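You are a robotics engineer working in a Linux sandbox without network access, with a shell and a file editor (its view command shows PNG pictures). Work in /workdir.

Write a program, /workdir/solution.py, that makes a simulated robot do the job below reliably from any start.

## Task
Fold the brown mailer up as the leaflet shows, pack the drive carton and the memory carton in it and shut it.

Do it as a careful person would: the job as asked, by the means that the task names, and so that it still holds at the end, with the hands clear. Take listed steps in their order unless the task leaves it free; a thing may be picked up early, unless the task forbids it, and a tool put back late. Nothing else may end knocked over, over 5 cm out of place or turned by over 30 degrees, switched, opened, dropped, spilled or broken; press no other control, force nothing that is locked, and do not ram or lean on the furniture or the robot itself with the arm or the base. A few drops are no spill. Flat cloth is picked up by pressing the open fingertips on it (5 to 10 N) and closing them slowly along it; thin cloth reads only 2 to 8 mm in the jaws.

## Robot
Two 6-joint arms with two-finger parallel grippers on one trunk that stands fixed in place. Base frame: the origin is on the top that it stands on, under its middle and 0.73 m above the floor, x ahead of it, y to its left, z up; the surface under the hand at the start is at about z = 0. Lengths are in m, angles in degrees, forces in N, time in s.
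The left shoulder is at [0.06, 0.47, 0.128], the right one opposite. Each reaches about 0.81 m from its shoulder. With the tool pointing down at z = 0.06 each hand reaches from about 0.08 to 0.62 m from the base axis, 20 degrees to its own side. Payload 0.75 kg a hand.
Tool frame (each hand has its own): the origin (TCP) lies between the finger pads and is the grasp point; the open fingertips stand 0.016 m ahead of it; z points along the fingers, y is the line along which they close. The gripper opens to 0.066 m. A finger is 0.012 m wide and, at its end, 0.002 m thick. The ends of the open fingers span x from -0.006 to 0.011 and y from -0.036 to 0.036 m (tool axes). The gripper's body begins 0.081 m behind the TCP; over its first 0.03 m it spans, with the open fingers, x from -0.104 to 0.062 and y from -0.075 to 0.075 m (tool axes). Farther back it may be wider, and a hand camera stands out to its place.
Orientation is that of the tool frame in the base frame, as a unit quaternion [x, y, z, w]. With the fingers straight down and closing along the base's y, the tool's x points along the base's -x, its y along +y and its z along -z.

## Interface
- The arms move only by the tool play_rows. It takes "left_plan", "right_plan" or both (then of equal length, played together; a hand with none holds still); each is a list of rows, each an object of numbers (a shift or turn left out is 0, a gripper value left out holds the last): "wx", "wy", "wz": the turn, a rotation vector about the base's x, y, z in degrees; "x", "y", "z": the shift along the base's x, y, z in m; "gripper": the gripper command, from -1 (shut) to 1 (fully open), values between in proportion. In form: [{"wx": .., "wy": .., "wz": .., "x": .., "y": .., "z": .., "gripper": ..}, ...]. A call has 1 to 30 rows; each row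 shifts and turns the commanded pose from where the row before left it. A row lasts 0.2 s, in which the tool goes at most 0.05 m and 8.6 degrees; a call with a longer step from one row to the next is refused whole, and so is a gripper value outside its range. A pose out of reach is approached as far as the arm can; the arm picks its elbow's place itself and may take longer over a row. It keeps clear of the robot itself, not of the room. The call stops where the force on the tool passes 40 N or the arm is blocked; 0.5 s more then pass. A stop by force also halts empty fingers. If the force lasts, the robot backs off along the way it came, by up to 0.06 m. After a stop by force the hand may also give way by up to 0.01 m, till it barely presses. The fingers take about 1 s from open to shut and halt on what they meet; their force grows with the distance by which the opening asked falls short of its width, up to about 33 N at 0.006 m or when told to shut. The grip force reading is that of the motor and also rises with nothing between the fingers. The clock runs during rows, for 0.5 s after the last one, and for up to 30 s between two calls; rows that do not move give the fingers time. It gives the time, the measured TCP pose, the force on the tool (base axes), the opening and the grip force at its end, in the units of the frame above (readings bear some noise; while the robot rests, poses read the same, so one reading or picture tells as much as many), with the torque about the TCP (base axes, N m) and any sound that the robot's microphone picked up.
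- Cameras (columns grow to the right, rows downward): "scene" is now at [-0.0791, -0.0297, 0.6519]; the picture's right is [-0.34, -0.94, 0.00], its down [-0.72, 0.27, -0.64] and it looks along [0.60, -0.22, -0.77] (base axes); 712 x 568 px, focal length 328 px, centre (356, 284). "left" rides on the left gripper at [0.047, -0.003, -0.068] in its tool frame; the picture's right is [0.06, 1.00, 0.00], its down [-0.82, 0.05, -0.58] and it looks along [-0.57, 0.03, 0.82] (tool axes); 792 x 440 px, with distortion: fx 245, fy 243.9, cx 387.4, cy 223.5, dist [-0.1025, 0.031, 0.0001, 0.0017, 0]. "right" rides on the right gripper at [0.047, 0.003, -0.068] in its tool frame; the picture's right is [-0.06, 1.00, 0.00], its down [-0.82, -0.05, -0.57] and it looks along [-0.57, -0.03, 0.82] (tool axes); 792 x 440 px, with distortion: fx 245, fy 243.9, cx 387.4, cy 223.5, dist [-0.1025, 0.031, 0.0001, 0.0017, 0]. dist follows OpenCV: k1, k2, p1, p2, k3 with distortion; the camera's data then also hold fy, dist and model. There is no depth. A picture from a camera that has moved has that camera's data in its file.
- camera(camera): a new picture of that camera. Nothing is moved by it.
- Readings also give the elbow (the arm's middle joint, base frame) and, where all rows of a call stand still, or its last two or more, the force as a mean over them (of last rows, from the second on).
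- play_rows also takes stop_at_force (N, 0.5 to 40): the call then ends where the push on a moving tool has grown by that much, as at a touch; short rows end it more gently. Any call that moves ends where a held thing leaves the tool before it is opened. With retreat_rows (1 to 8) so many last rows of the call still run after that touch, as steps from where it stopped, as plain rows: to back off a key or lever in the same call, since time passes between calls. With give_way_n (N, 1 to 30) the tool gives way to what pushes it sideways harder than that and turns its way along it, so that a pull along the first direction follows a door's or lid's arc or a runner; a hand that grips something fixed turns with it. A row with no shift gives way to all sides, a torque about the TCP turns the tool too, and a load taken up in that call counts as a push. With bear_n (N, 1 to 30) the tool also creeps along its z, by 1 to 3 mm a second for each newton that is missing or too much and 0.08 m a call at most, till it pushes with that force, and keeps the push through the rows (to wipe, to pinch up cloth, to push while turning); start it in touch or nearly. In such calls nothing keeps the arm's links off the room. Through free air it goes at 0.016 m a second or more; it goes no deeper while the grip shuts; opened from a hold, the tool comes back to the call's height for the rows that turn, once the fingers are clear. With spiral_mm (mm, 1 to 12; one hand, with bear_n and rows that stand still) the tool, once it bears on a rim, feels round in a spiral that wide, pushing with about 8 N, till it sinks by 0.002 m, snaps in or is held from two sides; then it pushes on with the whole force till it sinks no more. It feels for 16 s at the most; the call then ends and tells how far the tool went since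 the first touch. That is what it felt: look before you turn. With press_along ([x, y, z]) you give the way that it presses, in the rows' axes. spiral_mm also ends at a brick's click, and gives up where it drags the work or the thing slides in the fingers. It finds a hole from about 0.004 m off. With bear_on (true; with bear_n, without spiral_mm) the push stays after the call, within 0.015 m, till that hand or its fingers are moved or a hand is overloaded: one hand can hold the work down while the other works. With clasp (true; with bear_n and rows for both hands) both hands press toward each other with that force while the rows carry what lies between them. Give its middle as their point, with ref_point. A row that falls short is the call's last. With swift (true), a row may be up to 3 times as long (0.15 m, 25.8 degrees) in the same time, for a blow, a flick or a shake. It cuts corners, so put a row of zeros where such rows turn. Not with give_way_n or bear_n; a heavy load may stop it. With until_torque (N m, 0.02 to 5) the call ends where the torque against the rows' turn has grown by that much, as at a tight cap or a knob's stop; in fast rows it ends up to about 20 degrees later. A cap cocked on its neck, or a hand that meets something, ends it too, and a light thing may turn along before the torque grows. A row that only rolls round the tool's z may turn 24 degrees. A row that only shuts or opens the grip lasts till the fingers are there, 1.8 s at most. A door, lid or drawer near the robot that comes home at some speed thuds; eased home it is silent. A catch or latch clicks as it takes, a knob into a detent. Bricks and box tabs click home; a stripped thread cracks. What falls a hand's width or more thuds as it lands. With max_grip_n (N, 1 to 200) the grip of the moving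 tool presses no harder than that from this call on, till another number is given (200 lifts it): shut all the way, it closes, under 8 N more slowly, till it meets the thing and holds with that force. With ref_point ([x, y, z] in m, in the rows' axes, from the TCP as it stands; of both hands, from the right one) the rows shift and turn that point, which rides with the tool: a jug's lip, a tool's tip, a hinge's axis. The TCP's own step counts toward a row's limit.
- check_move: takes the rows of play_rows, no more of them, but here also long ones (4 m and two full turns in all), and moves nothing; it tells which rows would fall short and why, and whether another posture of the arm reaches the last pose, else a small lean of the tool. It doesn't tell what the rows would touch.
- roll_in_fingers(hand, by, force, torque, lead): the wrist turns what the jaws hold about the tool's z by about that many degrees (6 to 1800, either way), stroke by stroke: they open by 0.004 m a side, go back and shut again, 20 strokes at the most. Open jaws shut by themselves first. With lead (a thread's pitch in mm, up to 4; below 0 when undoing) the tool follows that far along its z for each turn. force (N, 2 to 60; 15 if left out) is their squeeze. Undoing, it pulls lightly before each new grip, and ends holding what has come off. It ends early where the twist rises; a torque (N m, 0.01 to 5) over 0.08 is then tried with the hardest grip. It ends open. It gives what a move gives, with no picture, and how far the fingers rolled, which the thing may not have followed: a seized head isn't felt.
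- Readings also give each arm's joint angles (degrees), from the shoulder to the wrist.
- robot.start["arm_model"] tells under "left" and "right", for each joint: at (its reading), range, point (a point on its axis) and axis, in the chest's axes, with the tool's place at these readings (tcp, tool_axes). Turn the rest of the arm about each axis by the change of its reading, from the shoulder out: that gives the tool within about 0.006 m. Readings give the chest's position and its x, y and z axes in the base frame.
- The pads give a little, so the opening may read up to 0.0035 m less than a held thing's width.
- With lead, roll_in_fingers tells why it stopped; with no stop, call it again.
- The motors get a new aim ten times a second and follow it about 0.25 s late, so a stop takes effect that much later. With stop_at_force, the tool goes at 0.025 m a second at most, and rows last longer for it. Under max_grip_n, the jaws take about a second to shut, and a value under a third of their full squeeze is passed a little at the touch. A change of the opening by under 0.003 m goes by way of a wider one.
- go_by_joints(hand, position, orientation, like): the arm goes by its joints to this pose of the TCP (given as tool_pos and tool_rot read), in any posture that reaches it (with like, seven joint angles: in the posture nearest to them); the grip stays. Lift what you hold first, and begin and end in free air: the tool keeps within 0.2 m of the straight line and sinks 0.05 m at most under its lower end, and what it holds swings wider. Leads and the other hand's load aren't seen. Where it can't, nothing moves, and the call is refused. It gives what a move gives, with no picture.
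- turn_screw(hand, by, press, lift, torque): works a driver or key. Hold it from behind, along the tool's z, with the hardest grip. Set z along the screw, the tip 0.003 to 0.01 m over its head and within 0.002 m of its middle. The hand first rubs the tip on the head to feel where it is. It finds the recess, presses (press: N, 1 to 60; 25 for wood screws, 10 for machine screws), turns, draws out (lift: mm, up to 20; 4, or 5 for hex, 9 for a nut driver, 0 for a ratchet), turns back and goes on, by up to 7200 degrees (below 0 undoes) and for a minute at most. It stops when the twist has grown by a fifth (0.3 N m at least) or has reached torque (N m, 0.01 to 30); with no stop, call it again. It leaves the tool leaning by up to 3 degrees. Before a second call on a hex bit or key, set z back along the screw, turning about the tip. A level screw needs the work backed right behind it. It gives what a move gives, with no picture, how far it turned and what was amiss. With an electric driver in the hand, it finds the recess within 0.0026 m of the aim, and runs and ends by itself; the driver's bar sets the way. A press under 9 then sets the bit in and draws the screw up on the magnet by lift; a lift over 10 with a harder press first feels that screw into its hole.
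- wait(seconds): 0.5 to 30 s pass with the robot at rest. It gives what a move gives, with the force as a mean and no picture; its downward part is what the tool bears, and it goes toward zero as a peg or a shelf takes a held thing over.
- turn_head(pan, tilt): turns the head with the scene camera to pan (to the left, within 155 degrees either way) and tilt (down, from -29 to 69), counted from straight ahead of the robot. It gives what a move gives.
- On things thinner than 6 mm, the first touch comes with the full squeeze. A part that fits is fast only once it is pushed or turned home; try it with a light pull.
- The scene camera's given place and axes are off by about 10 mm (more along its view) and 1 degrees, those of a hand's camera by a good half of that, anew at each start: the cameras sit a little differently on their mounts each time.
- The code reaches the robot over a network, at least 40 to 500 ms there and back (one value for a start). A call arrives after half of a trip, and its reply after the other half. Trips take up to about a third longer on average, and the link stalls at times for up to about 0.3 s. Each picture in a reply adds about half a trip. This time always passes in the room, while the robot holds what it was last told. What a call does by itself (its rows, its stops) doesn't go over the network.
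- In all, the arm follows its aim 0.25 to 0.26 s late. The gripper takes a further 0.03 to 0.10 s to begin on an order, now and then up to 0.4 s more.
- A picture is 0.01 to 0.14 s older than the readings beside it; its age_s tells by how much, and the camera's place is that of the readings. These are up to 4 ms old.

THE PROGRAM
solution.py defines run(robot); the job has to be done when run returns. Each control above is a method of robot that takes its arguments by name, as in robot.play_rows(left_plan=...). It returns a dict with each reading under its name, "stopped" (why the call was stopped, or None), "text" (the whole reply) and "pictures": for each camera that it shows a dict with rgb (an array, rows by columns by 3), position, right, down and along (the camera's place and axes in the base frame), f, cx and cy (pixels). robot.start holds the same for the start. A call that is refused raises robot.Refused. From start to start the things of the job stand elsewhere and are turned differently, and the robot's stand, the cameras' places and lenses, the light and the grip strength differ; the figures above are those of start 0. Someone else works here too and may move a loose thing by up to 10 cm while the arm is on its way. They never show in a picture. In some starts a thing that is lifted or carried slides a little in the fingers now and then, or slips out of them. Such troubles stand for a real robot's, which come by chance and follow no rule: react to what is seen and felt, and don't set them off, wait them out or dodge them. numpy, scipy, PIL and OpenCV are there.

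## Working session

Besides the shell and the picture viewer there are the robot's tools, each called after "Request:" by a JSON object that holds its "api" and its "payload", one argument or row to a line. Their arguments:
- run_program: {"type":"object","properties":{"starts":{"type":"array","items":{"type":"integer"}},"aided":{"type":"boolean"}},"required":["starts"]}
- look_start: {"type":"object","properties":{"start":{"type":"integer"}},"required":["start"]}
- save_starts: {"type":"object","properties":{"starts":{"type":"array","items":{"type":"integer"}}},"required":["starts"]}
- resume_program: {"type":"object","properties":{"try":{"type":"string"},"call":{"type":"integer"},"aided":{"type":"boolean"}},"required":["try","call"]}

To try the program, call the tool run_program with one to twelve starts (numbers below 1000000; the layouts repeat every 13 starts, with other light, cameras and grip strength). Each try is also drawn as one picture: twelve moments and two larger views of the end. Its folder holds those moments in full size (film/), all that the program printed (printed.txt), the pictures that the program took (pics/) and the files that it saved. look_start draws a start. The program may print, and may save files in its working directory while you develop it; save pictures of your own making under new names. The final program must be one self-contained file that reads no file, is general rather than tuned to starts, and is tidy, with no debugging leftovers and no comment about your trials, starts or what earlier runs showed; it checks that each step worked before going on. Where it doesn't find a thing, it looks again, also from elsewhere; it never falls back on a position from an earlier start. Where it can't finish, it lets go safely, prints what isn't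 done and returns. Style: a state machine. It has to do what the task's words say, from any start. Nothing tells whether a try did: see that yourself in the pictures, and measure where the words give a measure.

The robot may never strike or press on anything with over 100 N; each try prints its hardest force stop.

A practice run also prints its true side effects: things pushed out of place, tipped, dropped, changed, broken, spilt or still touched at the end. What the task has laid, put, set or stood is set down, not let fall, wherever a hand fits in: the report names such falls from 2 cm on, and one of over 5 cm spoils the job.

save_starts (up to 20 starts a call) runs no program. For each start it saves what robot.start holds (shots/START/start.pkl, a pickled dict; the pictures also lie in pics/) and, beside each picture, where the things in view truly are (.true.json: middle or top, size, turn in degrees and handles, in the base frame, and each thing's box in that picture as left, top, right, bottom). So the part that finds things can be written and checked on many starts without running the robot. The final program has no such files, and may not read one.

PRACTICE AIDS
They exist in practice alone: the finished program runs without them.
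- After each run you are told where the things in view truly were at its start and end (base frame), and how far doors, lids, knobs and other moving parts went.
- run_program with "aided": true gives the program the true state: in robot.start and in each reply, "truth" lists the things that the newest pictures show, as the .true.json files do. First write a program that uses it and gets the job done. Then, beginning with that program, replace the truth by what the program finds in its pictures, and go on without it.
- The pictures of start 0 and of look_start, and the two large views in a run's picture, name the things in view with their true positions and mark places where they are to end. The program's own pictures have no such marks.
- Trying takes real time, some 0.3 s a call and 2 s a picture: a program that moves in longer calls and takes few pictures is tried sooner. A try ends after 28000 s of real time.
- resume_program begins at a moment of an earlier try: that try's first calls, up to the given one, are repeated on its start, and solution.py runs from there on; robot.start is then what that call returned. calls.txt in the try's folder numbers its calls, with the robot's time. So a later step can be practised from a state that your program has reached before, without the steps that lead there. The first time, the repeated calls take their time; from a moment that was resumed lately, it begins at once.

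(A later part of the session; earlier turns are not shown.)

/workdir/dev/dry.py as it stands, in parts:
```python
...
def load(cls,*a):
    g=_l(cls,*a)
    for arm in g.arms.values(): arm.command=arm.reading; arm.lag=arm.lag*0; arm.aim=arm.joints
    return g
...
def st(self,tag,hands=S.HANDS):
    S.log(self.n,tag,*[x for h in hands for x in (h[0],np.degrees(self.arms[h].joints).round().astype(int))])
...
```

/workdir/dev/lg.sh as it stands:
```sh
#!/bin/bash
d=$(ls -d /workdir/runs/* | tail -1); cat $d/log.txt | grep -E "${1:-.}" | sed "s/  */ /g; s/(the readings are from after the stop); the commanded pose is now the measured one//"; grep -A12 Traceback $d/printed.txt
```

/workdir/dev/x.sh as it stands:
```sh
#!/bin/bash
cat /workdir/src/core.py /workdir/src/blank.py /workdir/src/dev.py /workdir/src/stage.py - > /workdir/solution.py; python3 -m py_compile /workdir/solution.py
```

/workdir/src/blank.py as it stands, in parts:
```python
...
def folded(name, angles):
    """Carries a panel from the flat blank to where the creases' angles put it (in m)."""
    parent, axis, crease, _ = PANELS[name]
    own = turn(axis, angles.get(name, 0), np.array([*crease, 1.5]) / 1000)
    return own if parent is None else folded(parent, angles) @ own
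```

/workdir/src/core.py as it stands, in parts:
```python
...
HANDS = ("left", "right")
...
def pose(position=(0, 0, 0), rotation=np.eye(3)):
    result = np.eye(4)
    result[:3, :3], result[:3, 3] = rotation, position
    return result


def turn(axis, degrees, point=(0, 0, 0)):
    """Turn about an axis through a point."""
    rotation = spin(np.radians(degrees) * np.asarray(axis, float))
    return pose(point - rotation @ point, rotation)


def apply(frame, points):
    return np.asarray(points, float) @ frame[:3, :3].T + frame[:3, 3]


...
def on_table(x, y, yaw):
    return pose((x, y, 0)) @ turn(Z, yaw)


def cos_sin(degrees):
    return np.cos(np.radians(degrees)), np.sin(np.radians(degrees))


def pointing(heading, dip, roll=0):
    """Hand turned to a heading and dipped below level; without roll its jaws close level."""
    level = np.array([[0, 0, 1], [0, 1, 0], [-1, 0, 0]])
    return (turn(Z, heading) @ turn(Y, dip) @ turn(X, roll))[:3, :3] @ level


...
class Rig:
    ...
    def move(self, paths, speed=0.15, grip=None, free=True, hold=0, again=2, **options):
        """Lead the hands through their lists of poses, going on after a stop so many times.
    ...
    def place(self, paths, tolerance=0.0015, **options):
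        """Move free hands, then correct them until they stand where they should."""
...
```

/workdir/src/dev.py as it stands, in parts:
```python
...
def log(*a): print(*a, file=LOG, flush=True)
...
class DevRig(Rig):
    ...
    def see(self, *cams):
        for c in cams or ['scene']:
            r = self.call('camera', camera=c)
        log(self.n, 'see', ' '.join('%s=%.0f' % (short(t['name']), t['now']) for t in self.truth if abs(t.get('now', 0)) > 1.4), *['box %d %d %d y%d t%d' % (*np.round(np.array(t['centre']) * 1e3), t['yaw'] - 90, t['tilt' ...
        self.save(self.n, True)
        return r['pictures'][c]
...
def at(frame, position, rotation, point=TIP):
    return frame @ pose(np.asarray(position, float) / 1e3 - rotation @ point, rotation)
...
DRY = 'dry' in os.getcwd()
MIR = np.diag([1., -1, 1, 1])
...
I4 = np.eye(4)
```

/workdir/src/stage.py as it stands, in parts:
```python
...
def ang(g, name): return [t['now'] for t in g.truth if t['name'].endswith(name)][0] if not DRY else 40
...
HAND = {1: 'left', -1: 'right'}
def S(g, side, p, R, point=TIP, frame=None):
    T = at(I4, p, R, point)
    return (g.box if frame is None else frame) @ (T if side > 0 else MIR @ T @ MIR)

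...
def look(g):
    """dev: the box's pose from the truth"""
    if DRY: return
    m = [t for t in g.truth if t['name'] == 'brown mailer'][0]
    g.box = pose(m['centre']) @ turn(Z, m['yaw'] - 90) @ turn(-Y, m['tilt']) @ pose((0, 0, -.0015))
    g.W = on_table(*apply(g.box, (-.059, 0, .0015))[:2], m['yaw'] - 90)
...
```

View /workdir/pics/a.png

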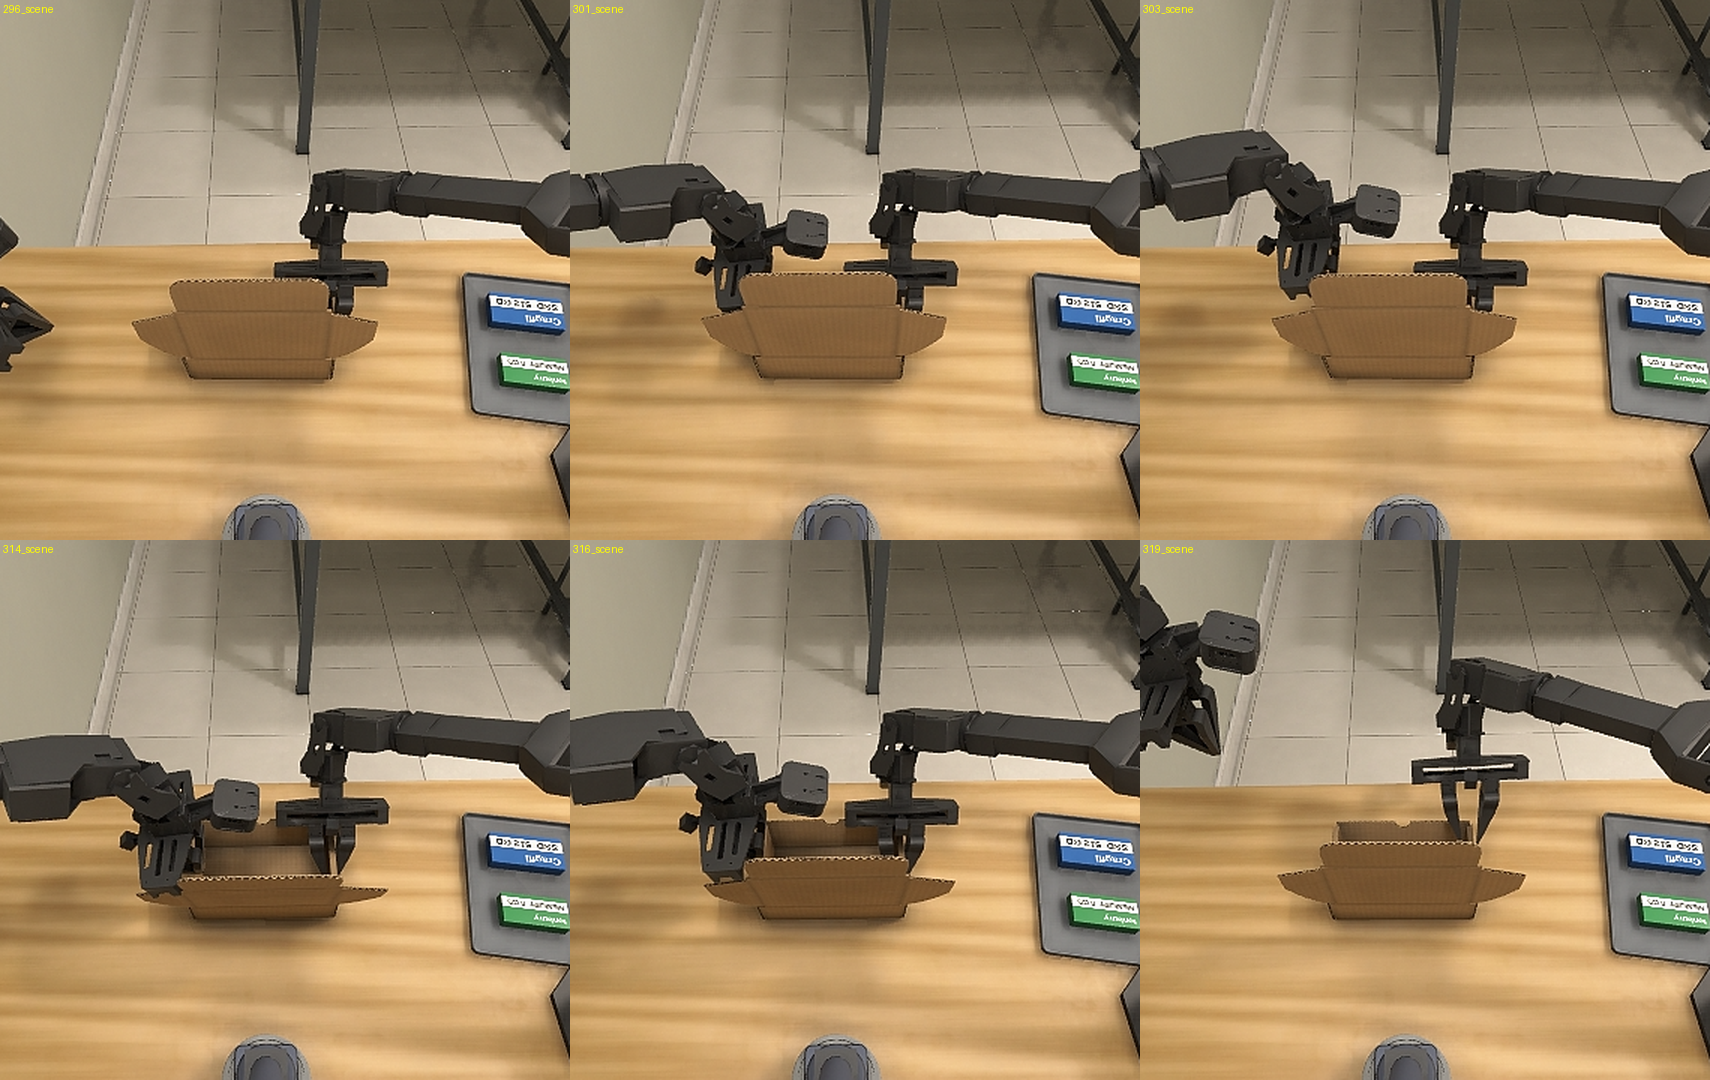

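```bash
cd /workdir
cat >> src/stage.py <<'E'
def thing(g, name):
    if DRY: return on_table(*{'d': (.315, -.391), 'm': (.216, -.375)}[name[0]], 81)
    t = [t for t in g.truth if t['name'] == name][0]; return pose(t['centre']) @ turn(Z, t['yaw'])
def pack(g, name, length, width, y):
    h = 'right'; C = thing(g, name); C[2, 3] = 0; D = pointing(0, 90); B = g.box
    g.place({h: [at(C, (15, 0, 130), D), at(C, (15, 0, 40), D)]}, grip={h: .066}); g.see('right', 'scene')
    g.move({h: at(C, (15, 0, 9), D)}, speed=.06); g.move({}, grip={h: 0}, hold=5); g.st('grip', [h])
    x = -57.5 + length / 2 + 15 + (115 - length) / 2
    g.place({h: [at(C, (15, 0, 120), D), at(B, (x + 25, -150, 125), pointing(25, 90)), at(B, (x + 15, y, 100), D), at(B, (x, y, 82), D)]}); g.st('over', [h]); g.see('right', 'scene')
    g.move({h: at(B, (x, y, 40), D)}, speed=.05); g.place({h: at(B, (x - 3, y, 12), D)}, speed=.05); g.st('down', [h]); g.see('right')
    g.move({}, grip={h: width / 1e3 + .006}, hold=4); g.move({h: [at(B, (x, y, 50), D), at(B, (x + 15, y, 110), D)]}, speed=.08); g.see('right')
    if not DRY: log(name, apply(np.linalg.inv(B), thing(g, name)[:3, 3]) * 1e3)
E
dev/x.sh <<'E'
def run(robot):
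    g=DevRig.load(robot,65,263); look(g)
    g.move({'right':at(g.box,(30,-170,130),pointing(30,80))})
    pack(g,'drive carton',104,54,30); g.move({'right':at(g.box,(30,-170,130),pointing(30,80))}); g.see(); look(g); pack(g,'memory carton',88,46,-35)
    g.move({'right':at(g.box,(30,-190,200),pointing(70,80))}); g.see()
E
python3 dev/dry.py
```

```text
ok
```

Request:
{"api": "resume_program", "payload": {
  "try": "runs/065_start8",
  "call": 263,
  "aided": true
}}

```text
start 8: the program ran to its end; ended at 400 s after 50 calls; force stops 5, the hardest at 44 N; side effects: none; picture: runs/066_start8/film.png
truly, at the start (base frame, m): brown mailer middle [0.331, 0.002, 0.002], turned 82.0 degrees; drive carton middle [0.315, -0.391, 0.013], turned 81.0 degrees; brown mailer inside top [0.327, 0.003, 0.003], turned 82.0 degrees; memory carton middle [0.216, -0.375, 0.013], turned 81.0 degrees; order tray middle [0.266, -0.383, 0.006], turned 81.0 degrees; brown mailer right inner wall middle [0.357, 0.2, 0.002], turned to 0.0 degrees (shut 90.0, open 0.0); brown mailer left inner wall middle [0.304, -0.195, 0.002], turned to 0.0 degrees (shut 90.0, open 0.0); brown mailer left wall top middle [0.309, -0.161, 0.002], turned to 0.0 degrees (shut 90.0, open 0.0); brown mailer right wall top middle [0.353, 0.166, 0.002], turned to 0.0 degrees (shut 90.0, open 0.0); brown mailer left outer wall middle [0.313, -0.127, 0.002], turned to -0.0 degrees (shut 90.0, open 0.0); brown mailer right outer wall middle [0.348, 0.131, 0.002], turned to -0.0 degrees (shut 90.0, open 0.0); brown mailer left front ear middle [0.403, -0.13, 0.002], turned to -0.0 degrees (shut 90.0, open 0.0); brown mailer right front ear middle [0.435, 0.11, 0.002], turned to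 -0.0 degrees (shut 90.0, open 0.0); brown mailer right back ear middle [0.259, 0.134, 0.002], turned to 0.0 degrees (shut 90.0, open 0.0); brown mailer left back ear middle [0.226, -0.106, 0.002], turned to 0.0 degrees (shut 90.0, open 0.0)
truly, at the end (base frame, m): brown mailer middle [0.277, 0.001, 0.002], turned 89.0 degrees; drive carton middle [0.274, 0.031, 0.012], turned -1.0 degrees; brown mailer inside top [0.273, 0.001, 0.003], turned 89.0 degrees; memory carton middle [0.275, -0.033, 0.012], turned -1.0 degrees; brown mailer left lid wing middle [0.202, -0.109, 0.122], turned to 0.3 degrees (shut 90.0, open 0.0); brown mailer left wall top middle [0.275, -0.095, 0.065], turned to 79.1 degrees (shut 90.0, open 0.0); brown mailer right lid wing middle [0.206, 0.112, 0.122], turned to 0.9 degrees (shut 90.0, open 0.0); brown mailer left outer wall middle [0.275, -0.098, 0.033], turned to 89.6 degrees (shut 90.0, open 0.0); brown mailer left inner wall middle [0.276, -0.091, 0.035], turned to 100.1 degrees (shut 90.0, open 0.0); brown mailer left back ear middle [0.239, -0.094, 0.034], turned to 89.5 degrees (shut 90.0, open 0.0); brown mailer right wall top middle [0.278, 0.096, 0.065], turned to 80.0 degrees (shut 90.0, open 0.0); brown mailer tuck flap middle [0.193, 0.002, 0.206], turned to -0.9 degrees (shut 90.0, open 0.0); brown mailer lid middle [0.204, 0.002, 0.121], turned to -0.6 degrees (shut 90.0, open 0.0); brown mailer right front ear middle [0.315, 0.095, 0.034], turned to 89.5 degrees (shut 90.0, open 0.0); brown mailer right outer wall middle [0.278, 0.099, 0.033], turned to 89.6 degrees (shut 90.0, open 0.0); brown mailer right inner wall middle [0.278, 0.092, 0.035], turned to 99.2 degrees (shut 90.0, open 0.0)
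truly, parts that move: brown mailer right inner wall turns from 90 (shut) to 0 (open) degrees: 0 at the start, 0 to 103 on the way, 99.2 at the end; brown mailer left inner wall turns from 90 (shut) to 0 (open) degrees: 0 at the start, 0 to 101.1 on the way, 100.1 at the end; brown mailer left wall top turns from 90 (shut) to 0 (open) degrees: 0 at the start, 0 to 79.8 on the way, 79.1 at the end; brown mailer right wall top turns from 90 (shut) to 0 (open) degrees: 0 at the start, 0 to 80.2 on the way, 80 at the end; brown mailer left outer wall turns from 90 (shut) to 0 (open) degrees: -0 at the start, -0 to 90.3 on the way, 89.6 at the end; brown mailer right outer wall turns from 90 (shut) to 0 (open) degrees: -0 at the start, -0 to 90.5 on the way, 89.6 at the end; brown mailer left front ear turns from 90 (shut) to 0 (open) degrees: -0 at the start, -0 to 89.9 on the way, 89.5 at the end; brown mailer right front ear turns from 90 (shut) to 0 (open) degrees: -0 at the start, -0 to 90.9 on the way, 89.5 at the end
```

```bash
cd /workdir && dev/lg.sh; python3 dev/m.py - 3 .7 r
```

```text
271 see l.top=80 l.fe=90 l.S=90 l.in=99 l.be=90 r.fe=90 r.S=90 r.top=79 box 278 1 2 y-1 t0
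273 grip R [ 42.4 -375.4 9.7] e [-3.5 1. 1.2] F [-1 -2 6] o52.2
278 over R [12.3 27.5 78.5] e [-2.7 -2.5 -3.5] F [4 9 2] o52.2
280 see l.top=80 F=84 l.in=99 l.S=90 B=84 l.be=90 r.top=79 r.in=100 r.fe=90 r.S=90 box 278 1 2 y-1 t0
283 down R [12.1 28.7 11.8] e [ 0.1 -1.3 -0.2] F [-12 -26 -2] o52.2
284 see F=84 l.in=99 l.S=90 l.top=80 l.be=90 B=84 r.in=100 r.top=79 r.be=90 box 277 1 2 y-1 t0
287 see l.top=80 F=84 l.in=99 l.S=90 l.be=90 B=84 r.top=79 r.fe=90 r.in=100 box 277 1 2 y-1 t0
drive carton [-4.5 29.9 11.5]
289 see r.top=79 r.fe=90 r.S=90 r.in=100 r.be=90 F=84 l.top=80 B=84 box 277 1 2 y-1 t0
294 see l.top=80 l.fe=90 l.S=90 l.in=99 l.be=90 r.be=90 r.S=90 r.top=79 r.in=100 box 277 1 2 y-1 t0
296 grip R [ -56.2 -362.3 9.6] e [-3.8 -0.2 1.1] F [ 2 0 10] o44.1
301 over R [ 15.1 -34.4 85.3] e [0.1 0.6 3.3] F [-4 -9 -2] o44.1
303 see r.top=79 F=84 r.in=100 r.S=90 r.be=90 B=84 l.top=80 l.in=99 l.fe=90 box 277 1 2 y-1 t0
307 down R [ 12.5 -34.6 11.9] e [ 0.5 0.4 -0.1] F [2 4 1] o44.1
308 see F=84 r.in=100 r.S=90 r.top=79 r.be=90 B=84 l.in=99 l.S=90 l.top=80 l.be=90 box 277 1 2 y-1 t0
311 see r.top=79 F=84 r.fe=90 r.in=100 r.S=90 r.be=90 B=84 l.top=80 l.fe=90 box 277 1 2 y-1 t0
memory carton [ -1.4 -34. 11.5]
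313 see r.top=79 r.fe=90 r.S=90 r.in=100 r.be=90 l.top=80 l.fe=90 l.S=90 box 277 1 2 y-1 t0
(1662, 924)
```

View /workdir/pics/a.png

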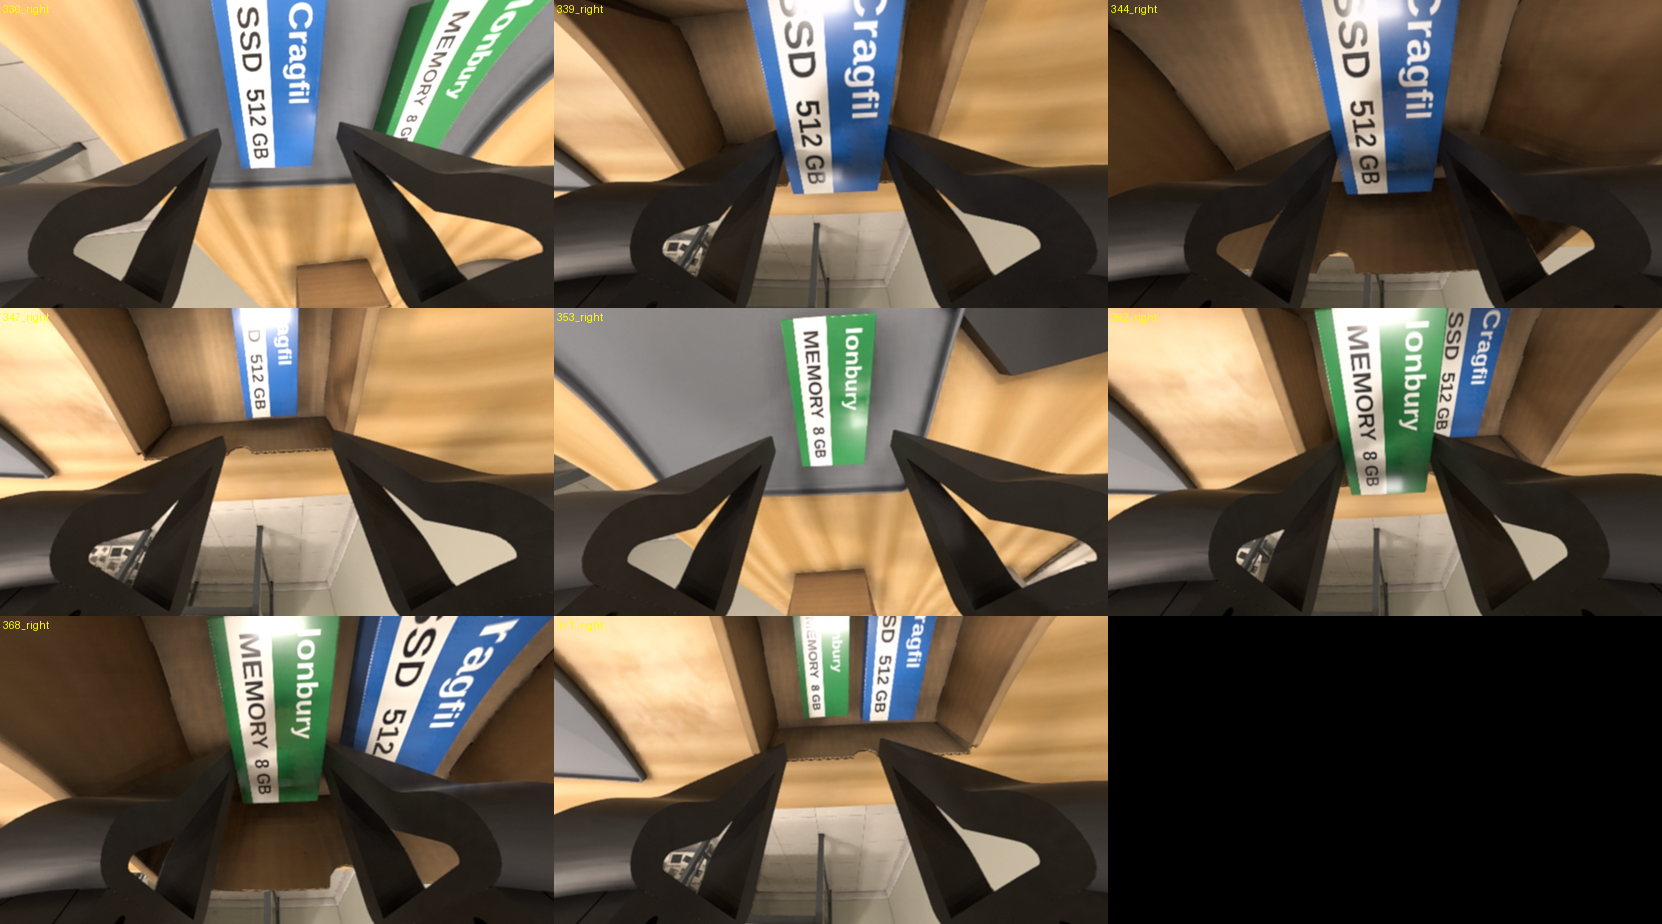

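```bash
cd /workdir
cat >> src/stage.py <<'E'
def on_wing(g, side, w, l, B=84, s=75, d=28, beta=15, back=0):
    c, n = cos_sin(beta); R = np.array([[n, 0, c], [c, 0, -n], [0, 1, 0]])
    T = folded(('wing', 1), {'back': B, 'lid': l, ('wing', 1): w}) @ at(I4, (-122 - s, 86.8 + d, 1.5), R) @ pose((0, 0, -back / 1e3))
    return g.box @ (T if side > 0 else MIR @ T @ MIR)
def wings(g, end=50):
    both = lambda rows: {HAND[s]: [on_wing(g, s, *r[:3], **(r[3] if len(r) > 3 else {})) for r in rows] for s in (1, -1)}
    g.place(both([(0, 0, 84, dict(back=110, d=60)), (0, 0, 84, dict(back=45))]), grip={h: .04 for h in HANDS}, tolerance=.003); g.st('above'); g.see()
    g.place(both([(0, 0, 84)]), speed=.08, tolerance=.003); g.move({}, grip={h: 0 for h in HANDS}, hold=5); g.st('pinch'); g.see()
    for w in (50, 100):
        g.move(both([(w - 25, 0, 84), (w, 0, 84)]), speed=.08, free=False, hold=1); g.st('wing%d' % w); g.see()
    for l in (20, 35, end):
        g.move(both([(100 if l < 30 else 95, l, 88)]), speed=.06, free=False, hold=1); g.st('lid%d' % l); g.see()
    g.move({}, grip={h: .012 for h in HANDS}, hold=3); g.see()
    g.move(both([(92, end, 88, dict(back=60))]), speed=.06, free=False); g.st('off'); g.see()
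E
dev/x.sh <<'E'
def run(robot):
    g=DevRig.load(robot,66,313); look(g); wings(g)
E
python3 dev/dry.py v
```

```text
314 above l [ 67  -8 107   1  66 -25] r [ 69  -8 106   0  66 -21]
316 pinch l [ 67  -4 111   1  58 -25] r [ 69  -4 110   0  58 -21]
317 wing50 l [ 61   5  98  10  72 -84] r [ 61   5  98  10  71 -81]
318 WARN gap 0 L.rail/R.rail row 9/11
318 wing100 l [  63   18   80    6   89 -128] r [  63   18   80    7   89 -126]
319 WARN gap 0 L.rail/R.rail row 0/7
319 lid20 l [  51   33   64   24  106 -138] r [  51   32   65   24  105 -137]
320 WARN gap 2 L.rail/R.rail row 0/5
320 lid35 l [  46   43   55   34  116 -135] r [  46   42   58   35  114 -134]
321 WARN left limit [  43.   55.   45.   47.  123. -132.] right limit [  43.   54.   48.   46.  122. -130.] gap 11 L.rail/R.rail row 0/5
321 lid50 l [  43   56   44   46  126 -132] r [  43   54   48   46  123 -132]
322 WARN left limit [  43.   55.   45.   47.  123. -132.] right limit [  43.   54.   48.   46.  122. -130.] gap 11 L.rail/R.rail row 0/3
323 WARN left limit [  39.   60.   26.   54.  123. -119.] right limit [  39.   61.   25.   55.  125. -115.] gap 3 L.rail/R.rail row 4/6
323 off l [  39   60   25   53  126 -120] r [  39   61   25   55  126 -118]
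```

```bash
cd /workdir && sed -i 's/s=75, d=28, beta=15/s=75, d=31, beta=10/; s/for w in (50, 100):/for w in (50, 94):/; s/(100 if l < 30 else 95, l, 88)/(94 if l < 40 else 91, l, 88)/; s/(92, end, 88, dict/(90, end, 88, dict/' src/stage.py && dev/x.sh <<'E'
def run(robot):
    g=DevRig.load(robot,66,313); look(g); wings(g,48)
E
python3 dev/dry.py v
```

```text
314 above l [ 69  -5 102  -2  71 -22] r [ 70  -5 102  -2  72 -19]
315 WARN gap 17 L.d405/R.d405 row 2/3
316 WARN gap 17 L.d405/R.d405 row 0/5
316 pinch l [ 69  -2 107  -2  63 -22] r [ 70  -1 107  -3  64 -19]
317 WARN gap 9 L.d405/R.d405 row 2/11
317 wing50 l [ 63   6  97   5  73 -80] r [ 64   6  97   4  73 -77]
318 WARN gap 14 L.rail/R.rail row 8/10
318 wing94 l [  64   15   84    3   84 -121] r [  65   15   84    3   84 -119]
319 WARN gap 14 L.rail/R.rail row 3/7
319 lid20 l [  52   29   69   21  100 -133] r [  52   29   70   22   99 -131]
320 WARN gap 14 L.rail/R.rail row 3/5
320 lid35 l [  47   40   58   31  111 -135] r [  47   39   60   32  110 -134]
321 WARN gap 16 L.rail/R.rail row 0/5
321 lid48 l [  43   50   50   40  120 -131] r [  43   49   53   41  118 -131]
323 WARN left limit [  40.   69.    5.   53.  124. -110.] right limit [  40.   70.    2.   58.  126. -100.] gap 2 L.rail/R.rail row 4/6
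323 off l [  40   70    4   52  126 -110] r [  40   70    2   57  127 -102]
```

Request:
{"api": "resume_program", "payload": {
  "try": "runs/066_start8",
  "call": 313,
  "aided": true
}}

```text
start 8: the program ran to its end; ended at 428 s after 24 calls; force stops 1, the hardest at 40 N; side effects: none; picture: runs/067_start8/film.png
truly, at the start (base frame, m): brown mailer middle [0.331, 0.002, 0.002], turned 82.0 degrees; drive carton middle [0.315, -0.391, 0.013], turned 81.0 degrees; brown mailer inside top [0.327, 0.003, 0.003], turned 82.0 degrees; memory carton middle [0.216, -0.375, 0.013], turned 81.0 degrees; order tray middle [0.266, -0.383, 0.006], turned 81.0 degrees; brown mailer right inner wall middle [0.357, 0.2, 0.002], turned to 0.0 degrees (shut 90.0, open 0.0); brown mailer left inner wall middle [0.304, -0.195, 0.002], turned to 0.0 degrees (shut 90.0, open 0.0); brown mailer left wall top middle [0.309, -0.161, 0.002], turned to 0.0 degrees (shut 90.0, open 0.0); brown mailer right wall top middle [0.353, 0.166, 0.002], turned to 0.0 degrees (shut 90.0, open 0.0); brown mailer left outer wall middle [0.313, -0.127, 0.002], turned to -0.0 degrees (shut 90.0, open 0.0); brown mailer right outer wall middle [0.348, 0.131, 0.002], turned to -0.0 degrees (shut 90.0, open 0.0); brown mailer left front ear middle [0.403, -0.13, 0.002], turned to -0.0 degrees (shut 90.0, open 0.0); brown mailer right front ear middle [0.435, 0.11, 0.002], turned to -0.0 degrees (shut 90.0, open 0.0); brown mailer right back ear middle [0.259, 0.134, 0.002], turned to 0.0 degrees (shut 90.0, open 0.0); brown mailer left back ear middle [0.226, -0.106, 0.002], turned to 0.0 degrees (shut 90.0, open 0.0)
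truly, at the end (base frame, m): brown mailer middle [0.319, -0.001, 0.002], turned 83.0 degrees; drive carton middle [0.32, 0.029, 0.012], turned -8.0 degrees; brown mailer inside top [0.315, -0.001, 0.003], turned 83.0 degrees; memory carton middle [0.314, -0.036, 0.012], turned -8.0 degrees; brown mailer right lid wing middle [0.307, 0.093, 0.111], turned to 77.9 degrees (shut 90.0, open 0.0); brown mailer left lid wing middle [0.284, -0.09, 0.111], turned to 78.1 degrees (shut 90.0, open 0.0); brown mailer lid middle [0.274, 0.004, 0.119], turned to 23.9 degrees (shut 90.0, open 0.0); brown mailer right wall top middle [0.33, 0.093, 0.065], turned to 80.0 degrees (shut 90.0, open 0.0); brown mailer left wall top middle [0.307, -0.096, 0.065], turned to 79.2 degrees (shut 90.0, open 0.0); brown mailer tuck flap middle [0.302, 0.001, 0.199], turned to -0.9 degrees (shut 90.0, open 0.0); brown mailer right front ear middle [0.366, 0.088, 0.035], turned to 89.5 degrees (shut 90.0, open 0.0); brown mailer front wall middle [0.381, -0.009, 0.033], turned to 83.4 degrees (shut 90.0, open 0.0); brown mailer left front ear middle [0.343, -0.1, 0.035], turned to 89.5 degrees (shut 90.0, open 0.0); brown mailer left inner wall middle [0.307, -0.092, 0.035], turned to 100.1 degrees (shut 90.0, open 0.0); brown mailer right inner wall middle [0.33, 0.089, 0.035], turned to 99.2 degrees (shut 90.0, open 0.0); brown mailer left outer wall middle [0.306, -0.099, 0.033], turned to 89.6 degrees (shut 90.0, open 0.0)
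truly, parts that move: brown mailer right inner wall turns from 90 (shut) to 0 (open) degrees: 0 at the start, 0 to 99.2 on the way, 99.2 at the end; brown mailer left inner wall turns from 90 (shut) to 0 (open) degrees: 0 at the start, 0 to 100.1 on the way, 100.1 at the end; brown mailer left wall top turns from 90 (shut) to 0 (open) degrees: 0 at the start, 0 to 79.2 on the way, 79.2 at the end; brown mailer right wall top turns from 90 (shut) to 0 (open) degrees: 0 at the start, 0 to 80 on the way, 80 at the end; brown mailer left outer wall turns from 90 (shut) to 0 (open) degrees: -0 at the start, -0 to 90 on the way, 89.6 at the end; brown mailer right outer wall turns from 90 (shut) to 0 (open) degrees: -0 at the start, -0 to 89.6 on the way, 89.6 at the end; brown mailer left front ear turns from 90 (shut) to 0 (open) degrees: -0 at the start, -0 to 89.6 on the way, 89.5 at the end; brown mailer right front ear turns from 90 (shut) to 0 (open) degrees: -0 at the start, -0 to 89.5 on the way, 89.5 at the end
```

```bash
cd /workdir && dev/lg.sh | sed -E 's/[lr]\.(S|in|top|fe|be)=[0-9]+ //g'; python3 dev/m.py - 4 1.2 s-8~:180,60,560,420
```

```text
315 above L [-78.7 123.3 183.9] e [-0.6 -2.3 1.1] F [-1 -2 -8] o40.2 R [ -79.9 -125.8 183.7] e [-1.8 -0.2 0.9] F [2 2 7] o39.9
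316 see box 277 1 2 y-1 t0
321 pinch L [-72.3 117.4 140.7] e [ 1.1 -0.4 2. ] F [-4 10 0] o1.7 R [ -72.9 -117.7 141.8] e [0.5 0.1 3. ] F [ 1 1 -1] o1.9
322 see box 279 0 2 y-2 t0
323 wing50 L [-47.6 106.1 141.7] e [ 2.2 -0.6 0.5] F [-6 15 1] o1.7 R [ -48.2 -108.7 145.1] e [ 1.6 -2. 3.9] F [ -8 -19 -6] o1.9
324 see l.lid wing=49 r.lid wing=49 box 280 -2 2 y-2 t0
325 wing94 L [-40. 84.9 141.8] e [ 2.7 0.3 -0.2] F [-7 17 -5] o1.7 R [-40.7 -86.5 143.6] e [ 2. -1.9 1.6] F [ -8 -21 -6] o2.0
326 see l.lid wing=94 r.lid wing=94 Lid=2 box 279 -1 2 y-2 t0
327 lid20 L [ -6.9 84.9 125.2] e [ 1.8 0.2 -1. ] F [-10 16 -3] o1.7 R [ -4.8 -88.9 127.4] e [ 3.8 -4.3 1.1] F [-14 -23 -4] o2.4
328 see l.lid wing=94 r.lid wing=92 Lid=24 box 280 -1 2 y-2 t1
329 lid35 L [ 7.7 86.7 108.3] e [ 2.1 2.1 -2.2] F [-18 20 -4] o1.7 R [ 7.4 -88.4 110.7] e [ 1.8 -3.8 0.2] F [-19 -24 -2] o2.6
330 see l.lid wing=93 r.lid wing=92 Lid=39 box 279 0 2 y-3 t1
331 lid48 L [16.4 88.1 91.8] e [ 2.1 1.8 -2.4] F [-21 22 -1] o1.7 R [ 15.2 -90.8 93.6] e [ 0.9 -4.5 -0.7] F [-20 -26 1] o2.6
332 see l.lid wing=90 r.lid wing=89 box 280 0 2 y-3 t1
334 see r.lid wing=87 l.lid wing=87 box 280 1 2 y-3 t0
335 !! stopped in row 4 (left hand): the force on the tool passed its limit at 40 N  ['right hand out of reach, approached as far as the arm can: row 3 (row 3: joint 5 at its end (1 is at the shoulder); short by 0.009 m and 0.0 degrees)']
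336 off L [ 70.4 68. 127.7] e [7.5 0.9 0.2] F [ 20 -14 1] o12.1 R [ 52.9 -42.5 116.2] e [-18.6 14.1 -9.6] F [-26 -9 -4] o12.0
337 see l.lid wing=78 r.lid wing=78 Lid=24 F=83 box 319 -1 2 y-7 t0
(1824, 864)
```

View /workdir/pics/a.png

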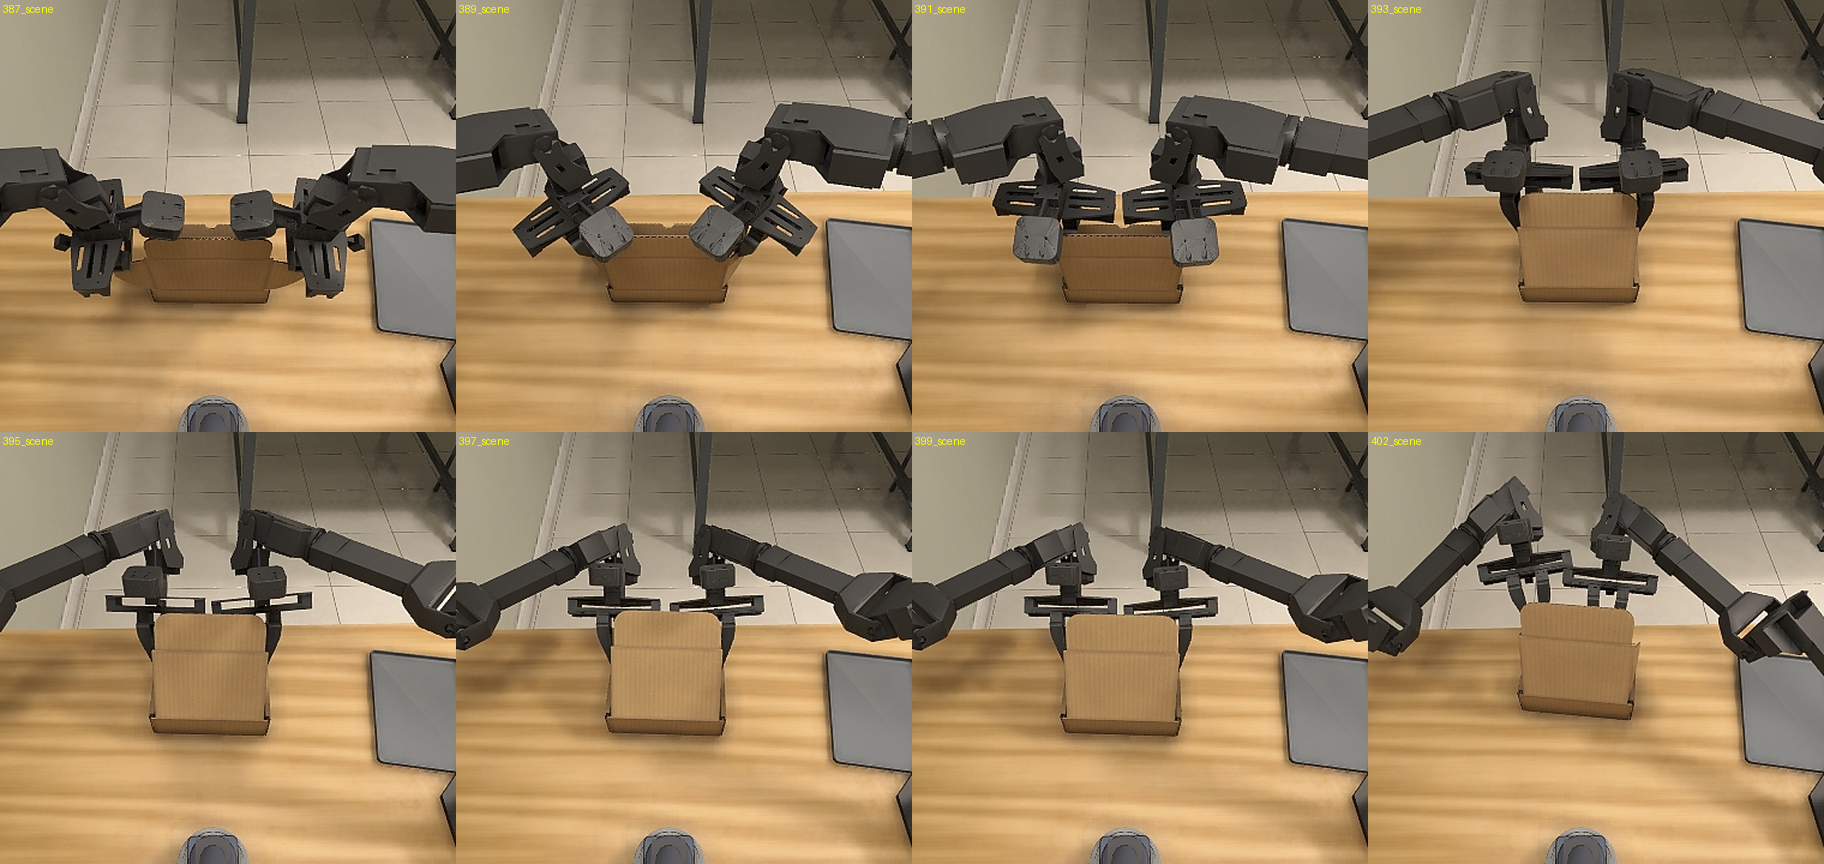

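```bash
cd /workdir
cat >> src/stage.py <<'E'
def on_flap(g, side, a, l, B=86, d=38, y=66, lean=10, back=0):
    c, n = cos_sin(lean); R = np.array([[c, 0, -n], [-n, 0, -c], [0, 1, 0]])
    T = folded('flap', {'back': B, 'lid': l, 'flap': a}) @ at(I4, (-236.3 - d, y, 1.5), R) @ pose((0, 0, -back / 1e3))
    return g.box @ (T if side > 0 else MIR @ T @ MIR)
def flap(g, side, l0):
    h = HAND[side]
    g.place({h: [on_flap(g, side, 0, l0, back=110), on_flap(g, side, 0, l0, back=45)]}, grip={h: .05}, tolerance=.003); g.see()
    g.place({h: on_flap(g, side, 0, l0)}, speed=.08, tolerance=.003); g.move({}, grip={h: 0}, hold=5); g.st('pinch', [h]); g.see()
    for a, l in ((50, 45), (100, 55)):
        g.move({h: [on_flap(g, side, a - 25, l - 5), on_flap(g, side, a, l)]}, speed=.08, free=False, hold=1); g.st('flap%d' % a, [h]); g.see()
    g.move({h: on_flap(g, side, 65, 40)}, speed=.08, free=False); g.move({}, grip={h: .02}, hold=3); g.see()
    g.move({h: on_flap(g, side, 65, 40, back=50)}, speed=.08); g.see()
E
dev/x.sh <<'E'
def run(robot):
    g=DevRig.load(robot,67,328)
    both = lambda rows: {HAND[s]: [on_wing(g, s, *r[:3], **(r[3] if len(r) > 3 else {})) for r in rows] for s in (1, -1)}
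    g.box=pose((-.045,0,0))@g.box
    g.move(both([(93,22,88)]),speed=.06,free=False); g.see()
    g.move(both([(93,35,88),(91,55,88)]),speed=.06,free=False,hold=1); g.st('lid'); g.see()
    g.move(both([(90,42,88)]),speed=.06,free=False); g.move({}, grip={h: .014 for h in HANDS}, hold=3); g.see()
    g.move(both([(88,42,88,dict(back=38))]),speed=.06); g.st('off'); g.see()
    g.move({HAND[s]:[pose((0,s*.07,0))@on_wing(g,s,88,42,88,back=38),S(g,s,(50,200,170),pointing(-120,50))] for s in (1,-1)}); g.see(); look(g)
    l0=30 if DRY else ang(g,'mailer lid'); flap(g,1,l0)
E
python3 dev/dry.py v
```

```text
329 WARN gap 11 L.rail/R.rail row 0/4
330 WARN gap 17 L.rail/R.rail row 2/9
330 lid l [  45   47   62   44  117 -134] r [  45   46   65   45  115 -133]
333 off l [  45   41   58   37  116 -128] r [  45   39   61   38  114 -127]
337 pinch l [  49    5  141  141   73 -133]
338 flap50 l [ 45  12 138 140  66 -70]
339 WARN left body low -3
339 flap100 l [ 43  16 136 130  62  -8]
340 WARN left body low 5
```

```bash
cd /workdir && sed -i 's/((50, 45), (100, 55))/((50, 36), (100, 43))/; s/on_flap(g, side, 65, 40/on_flap(g, side, 65, 34/' src/stage.py solution.py && python3 dev/dry.py
```

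```text
329 WARN gap 11 L.rail/R.rail row 0/4
330 WARN gap 17 L.rail/R.rail row 2/9
```

Request:
{"api": "resume_program", "payload": {
  "try": "runs/067_start8",
  "call": 328,
  "aided": true
}}

```text
start 8: the program ran to its end; ended at 454 s after 27 calls; force stops 0; side effects: none; picture: runs/068_start8/film.png
truly, at the start (base frame, m): brown mailer middle [0.331, 0.002, 0.002], turned 82.0 degrees; drive carton middle [0.315, -0.391, 0.013], turned 81.0 degrees; brown mailer inside top [0.327, 0.003, 0.003], turned 82.0 degrees; memory carton middle [0.216, -0.375, 0.013], turned 81.0 degrees; order tray middle [0.266, -0.383, 0.006], turned 81.0 degrees; brown mailer right inner wall middle [0.357, 0.2, 0.002], turned to 0.0 degrees (shut 90.0, open 0.0); brown mailer left inner wall middle [0.304, -0.195, 0.002], turned to 0.0 degrees (shut 90.0, open 0.0); brown mailer left wall top middle [0.309, -0.161, 0.002], turned to 0.0 degrees (shut 90.0, open 0.0); brown mailer right wall top middle [0.353, 0.166, 0.002], turned to 0.0 degrees (shut 90.0, open 0.0); brown mailer left outer wall middle [0.313, -0.127, 0.002], turned to -0.0 degrees (shut 90.0, open 0.0); brown mailer right outer wall middle [0.348, 0.131, 0.002], turned to -0.0 degrees (shut 90.0, open 0.0); brown mailer left front ear middle [0.403, -0.13, 0.002], turned to -0.0 degrees (shut 90.0, open 0.0); brown mailer right front ear middle [0.435, 0.11, 0.002], turned to -0.0 degrees (shut 90.0, open 0.0); brown mailer right back ear middle [0.259, 0.134, 0.002], turned to 0.0 degrees (shut 90.0, open 0.0); brown mailer left back ear middle [0.226, -0.106, 0.002], turned to 0.0 degrees (shut 90.0, open 0.0)
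truly, at the end (base frame, m): brown mailer middle [0.276, -0.005, 0.002], turned 95.0 degrees; drive carton middle [0.273, 0.025, 0.012], turned 6.0 degrees; brown mailer inside top [0.272, -0.006, 0.003], turned 95.0 degrees; memory carton middle [0.281, -0.039, 0.012], turned 5.0 degrees; brown mailer right lid wing middle [0.242, 0.1, 0.111], turned to 28.0 degrees (shut 90.0, open 0.0); brown mailer right wall top middle [0.267, 0.09, 0.064], turned to 93.9 degrees (shut 90.0, open 0.0); brown mailer tuck flap middle [0.295, -0.003, 0.172], turned to 50.4 degrees (shut 90.0, open 0.0); brown mailer left lid wing middle [0.263, -0.114, 0.11], turned to 32.1 degrees (shut 90.0, open 0.0); brown mailer right front ear middle [0.302, 0.093, 0.034], turned to 89.5 degrees (shut 90.0, open 0.0); brown mailer right outer wall middle [0.267, 0.093, 0.033], turned to 89.6 degrees (shut 90.0, open 0.0); brown mailer right inner wall middle [0.267, 0.086, 0.033], turned to 85.5 degrees (shut 90.0, open 0.0); brown mailer lid middle [0.242, -0.008, 0.116], turned to 28.8 degrees (shut 90.0, open 0.0); brown mailer left wall top middle [0.284, -0.1, 0.064], turned to 94.9 degrees (shut 90.0, open 0.0); brown mailer front wall middle [0.337, 0.0, 0.033], turned to 85.1 degrees (shut 90.0, open 0.0); brown mailer left outer wall middle [0.285, -0.103, 0.033], turned to 89.6 degrees (shut 90.0, open 0.0); brown mailer left front ear middle [0.32, -0.097, 0.034], turned to 89.5 degrees (shut 90.0, open 0.0)
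truly, parts that move: brown mailer right inner wall turns from 90 (shut) to 0 (open) degrees: 0 at the start, 0 to 99.2 on the way, 85.5 at the end; brown mailer left inner wall turns from 90 (shut) to 0 (open) degrees: 0 at the start, 0 to 0 on the way, 0 at the end; brown mailer left wall top turns from 90 (shut) to 0 (open) degrees: 0 at the start, 0 to 95.5 on the way, 94.9 at the end; brown mailer right wall top turns from 90 (shut) to 0 (open) degrees: 0 at the start, 0 to 93.9 on the way, 93.9 at the end; brown mailer left outer wall turns from 90 (shut) to 0 (open) degrees: -0 at the start, -0 to 89.6 on the way, 89.6 at the end; brown mailer right outer wall turns from 90 (shut) to 0 (open) degrees: -0 at the start, -0 to 89.6 on the way, 89.6 at the end; brown mailer left front ear turns from 90 (shut) to 0 (open) degrees: -0 at the start, -0 to 89.5 on the way, 89.5 at the end; brown mailer right front ear turns from 90 (shut) to 0 (open) degrees: -0 at the start, -0 to 89.7 on the way, 89.5 at the end
```

```bash
cd /workdir && dev/lg.sh | sed -E 's/[lr]\.(S|in|top|fe|be)=[0-9]+ //g'; python3 dev/m.py - 4 1.2 s-8~:140,100,520,460
```

```text
330 see l.lid wing=91 r.lid wing=91 Lid=26 B=86 box 235 -1 2 y-2 t0
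331 lid L [17.9 88.1 82.8] e [ 0.6 1.9 -2.1] F [-18 19 -1] o2.0 R [ 16.6 -90.2 84.4] e [-0.7 -4. -0.4] F [-15 -23 4] o2.7
332 see l.lid wing=89 r.lid wing=88 Lid=58 F=83 box 232 1 3 y-3 t1
335 see l.lid wing=84 r.lid wing=85 Lid=32 F=83 box 231 -2 2 y-3 t0
336 off L [ 41.9 88.7 132.5] e [2. 0.6 6. ] F [-17 16 -3] o13.9 R [ 42.1 -84.5 128.5] e [2.2 3.6 2.1] F [-18 -19 -4] o13.7
337 see r.lid wing=86 l.lid wing=86 Lid=14 F=83 box 278 2 2 y-2 t0
339 see r.lid wing=46 l.lid wing=41 Lid=16 box 276 -14 2 y-3 t0
342 see l.lid wing=41 r.lid wing=46 Lid=16 B=87 box 276 -14 2 y-3 t0
345 pinch L [-30.5 65.3 213.7] e [ 0.5 -0.7 0.5] F [-4 5 4] o1.9
346 see l.lid wing=41 r.lid wing=46 Lid=17 B=87 box 276 -14 2 y-3 t0
347 flap50 L [ 33.8 64.4 173.5] e [-1. -1.6 6.9] F [-10 6 8] o1.9
348 see Flap=53 l.lid wing=34 Lid=30 r.lid wing=39 F=85 box 279 -15 3 y-3 t2
349 flap100 L [ 37.8 68. 129.6] e [4.3 2. 5.1] F [-5 5 8] o3.0
350 see l.lid wing=10 Flap=99 Lid=39 r.lid wing=19 F=85 B=89 box 291 -21 5 y5 t2
353 see Flap=55 l.lid wing=22 Lid=34 r.lid wing=23 F=85 B=89 box 273 -14 2 y1 t0
355 see l.lid wing=28 Flap=50 r.lid wing=32 Lid=29 F=85 box 276 -5 2 y5 t0
(1824, 864)
```

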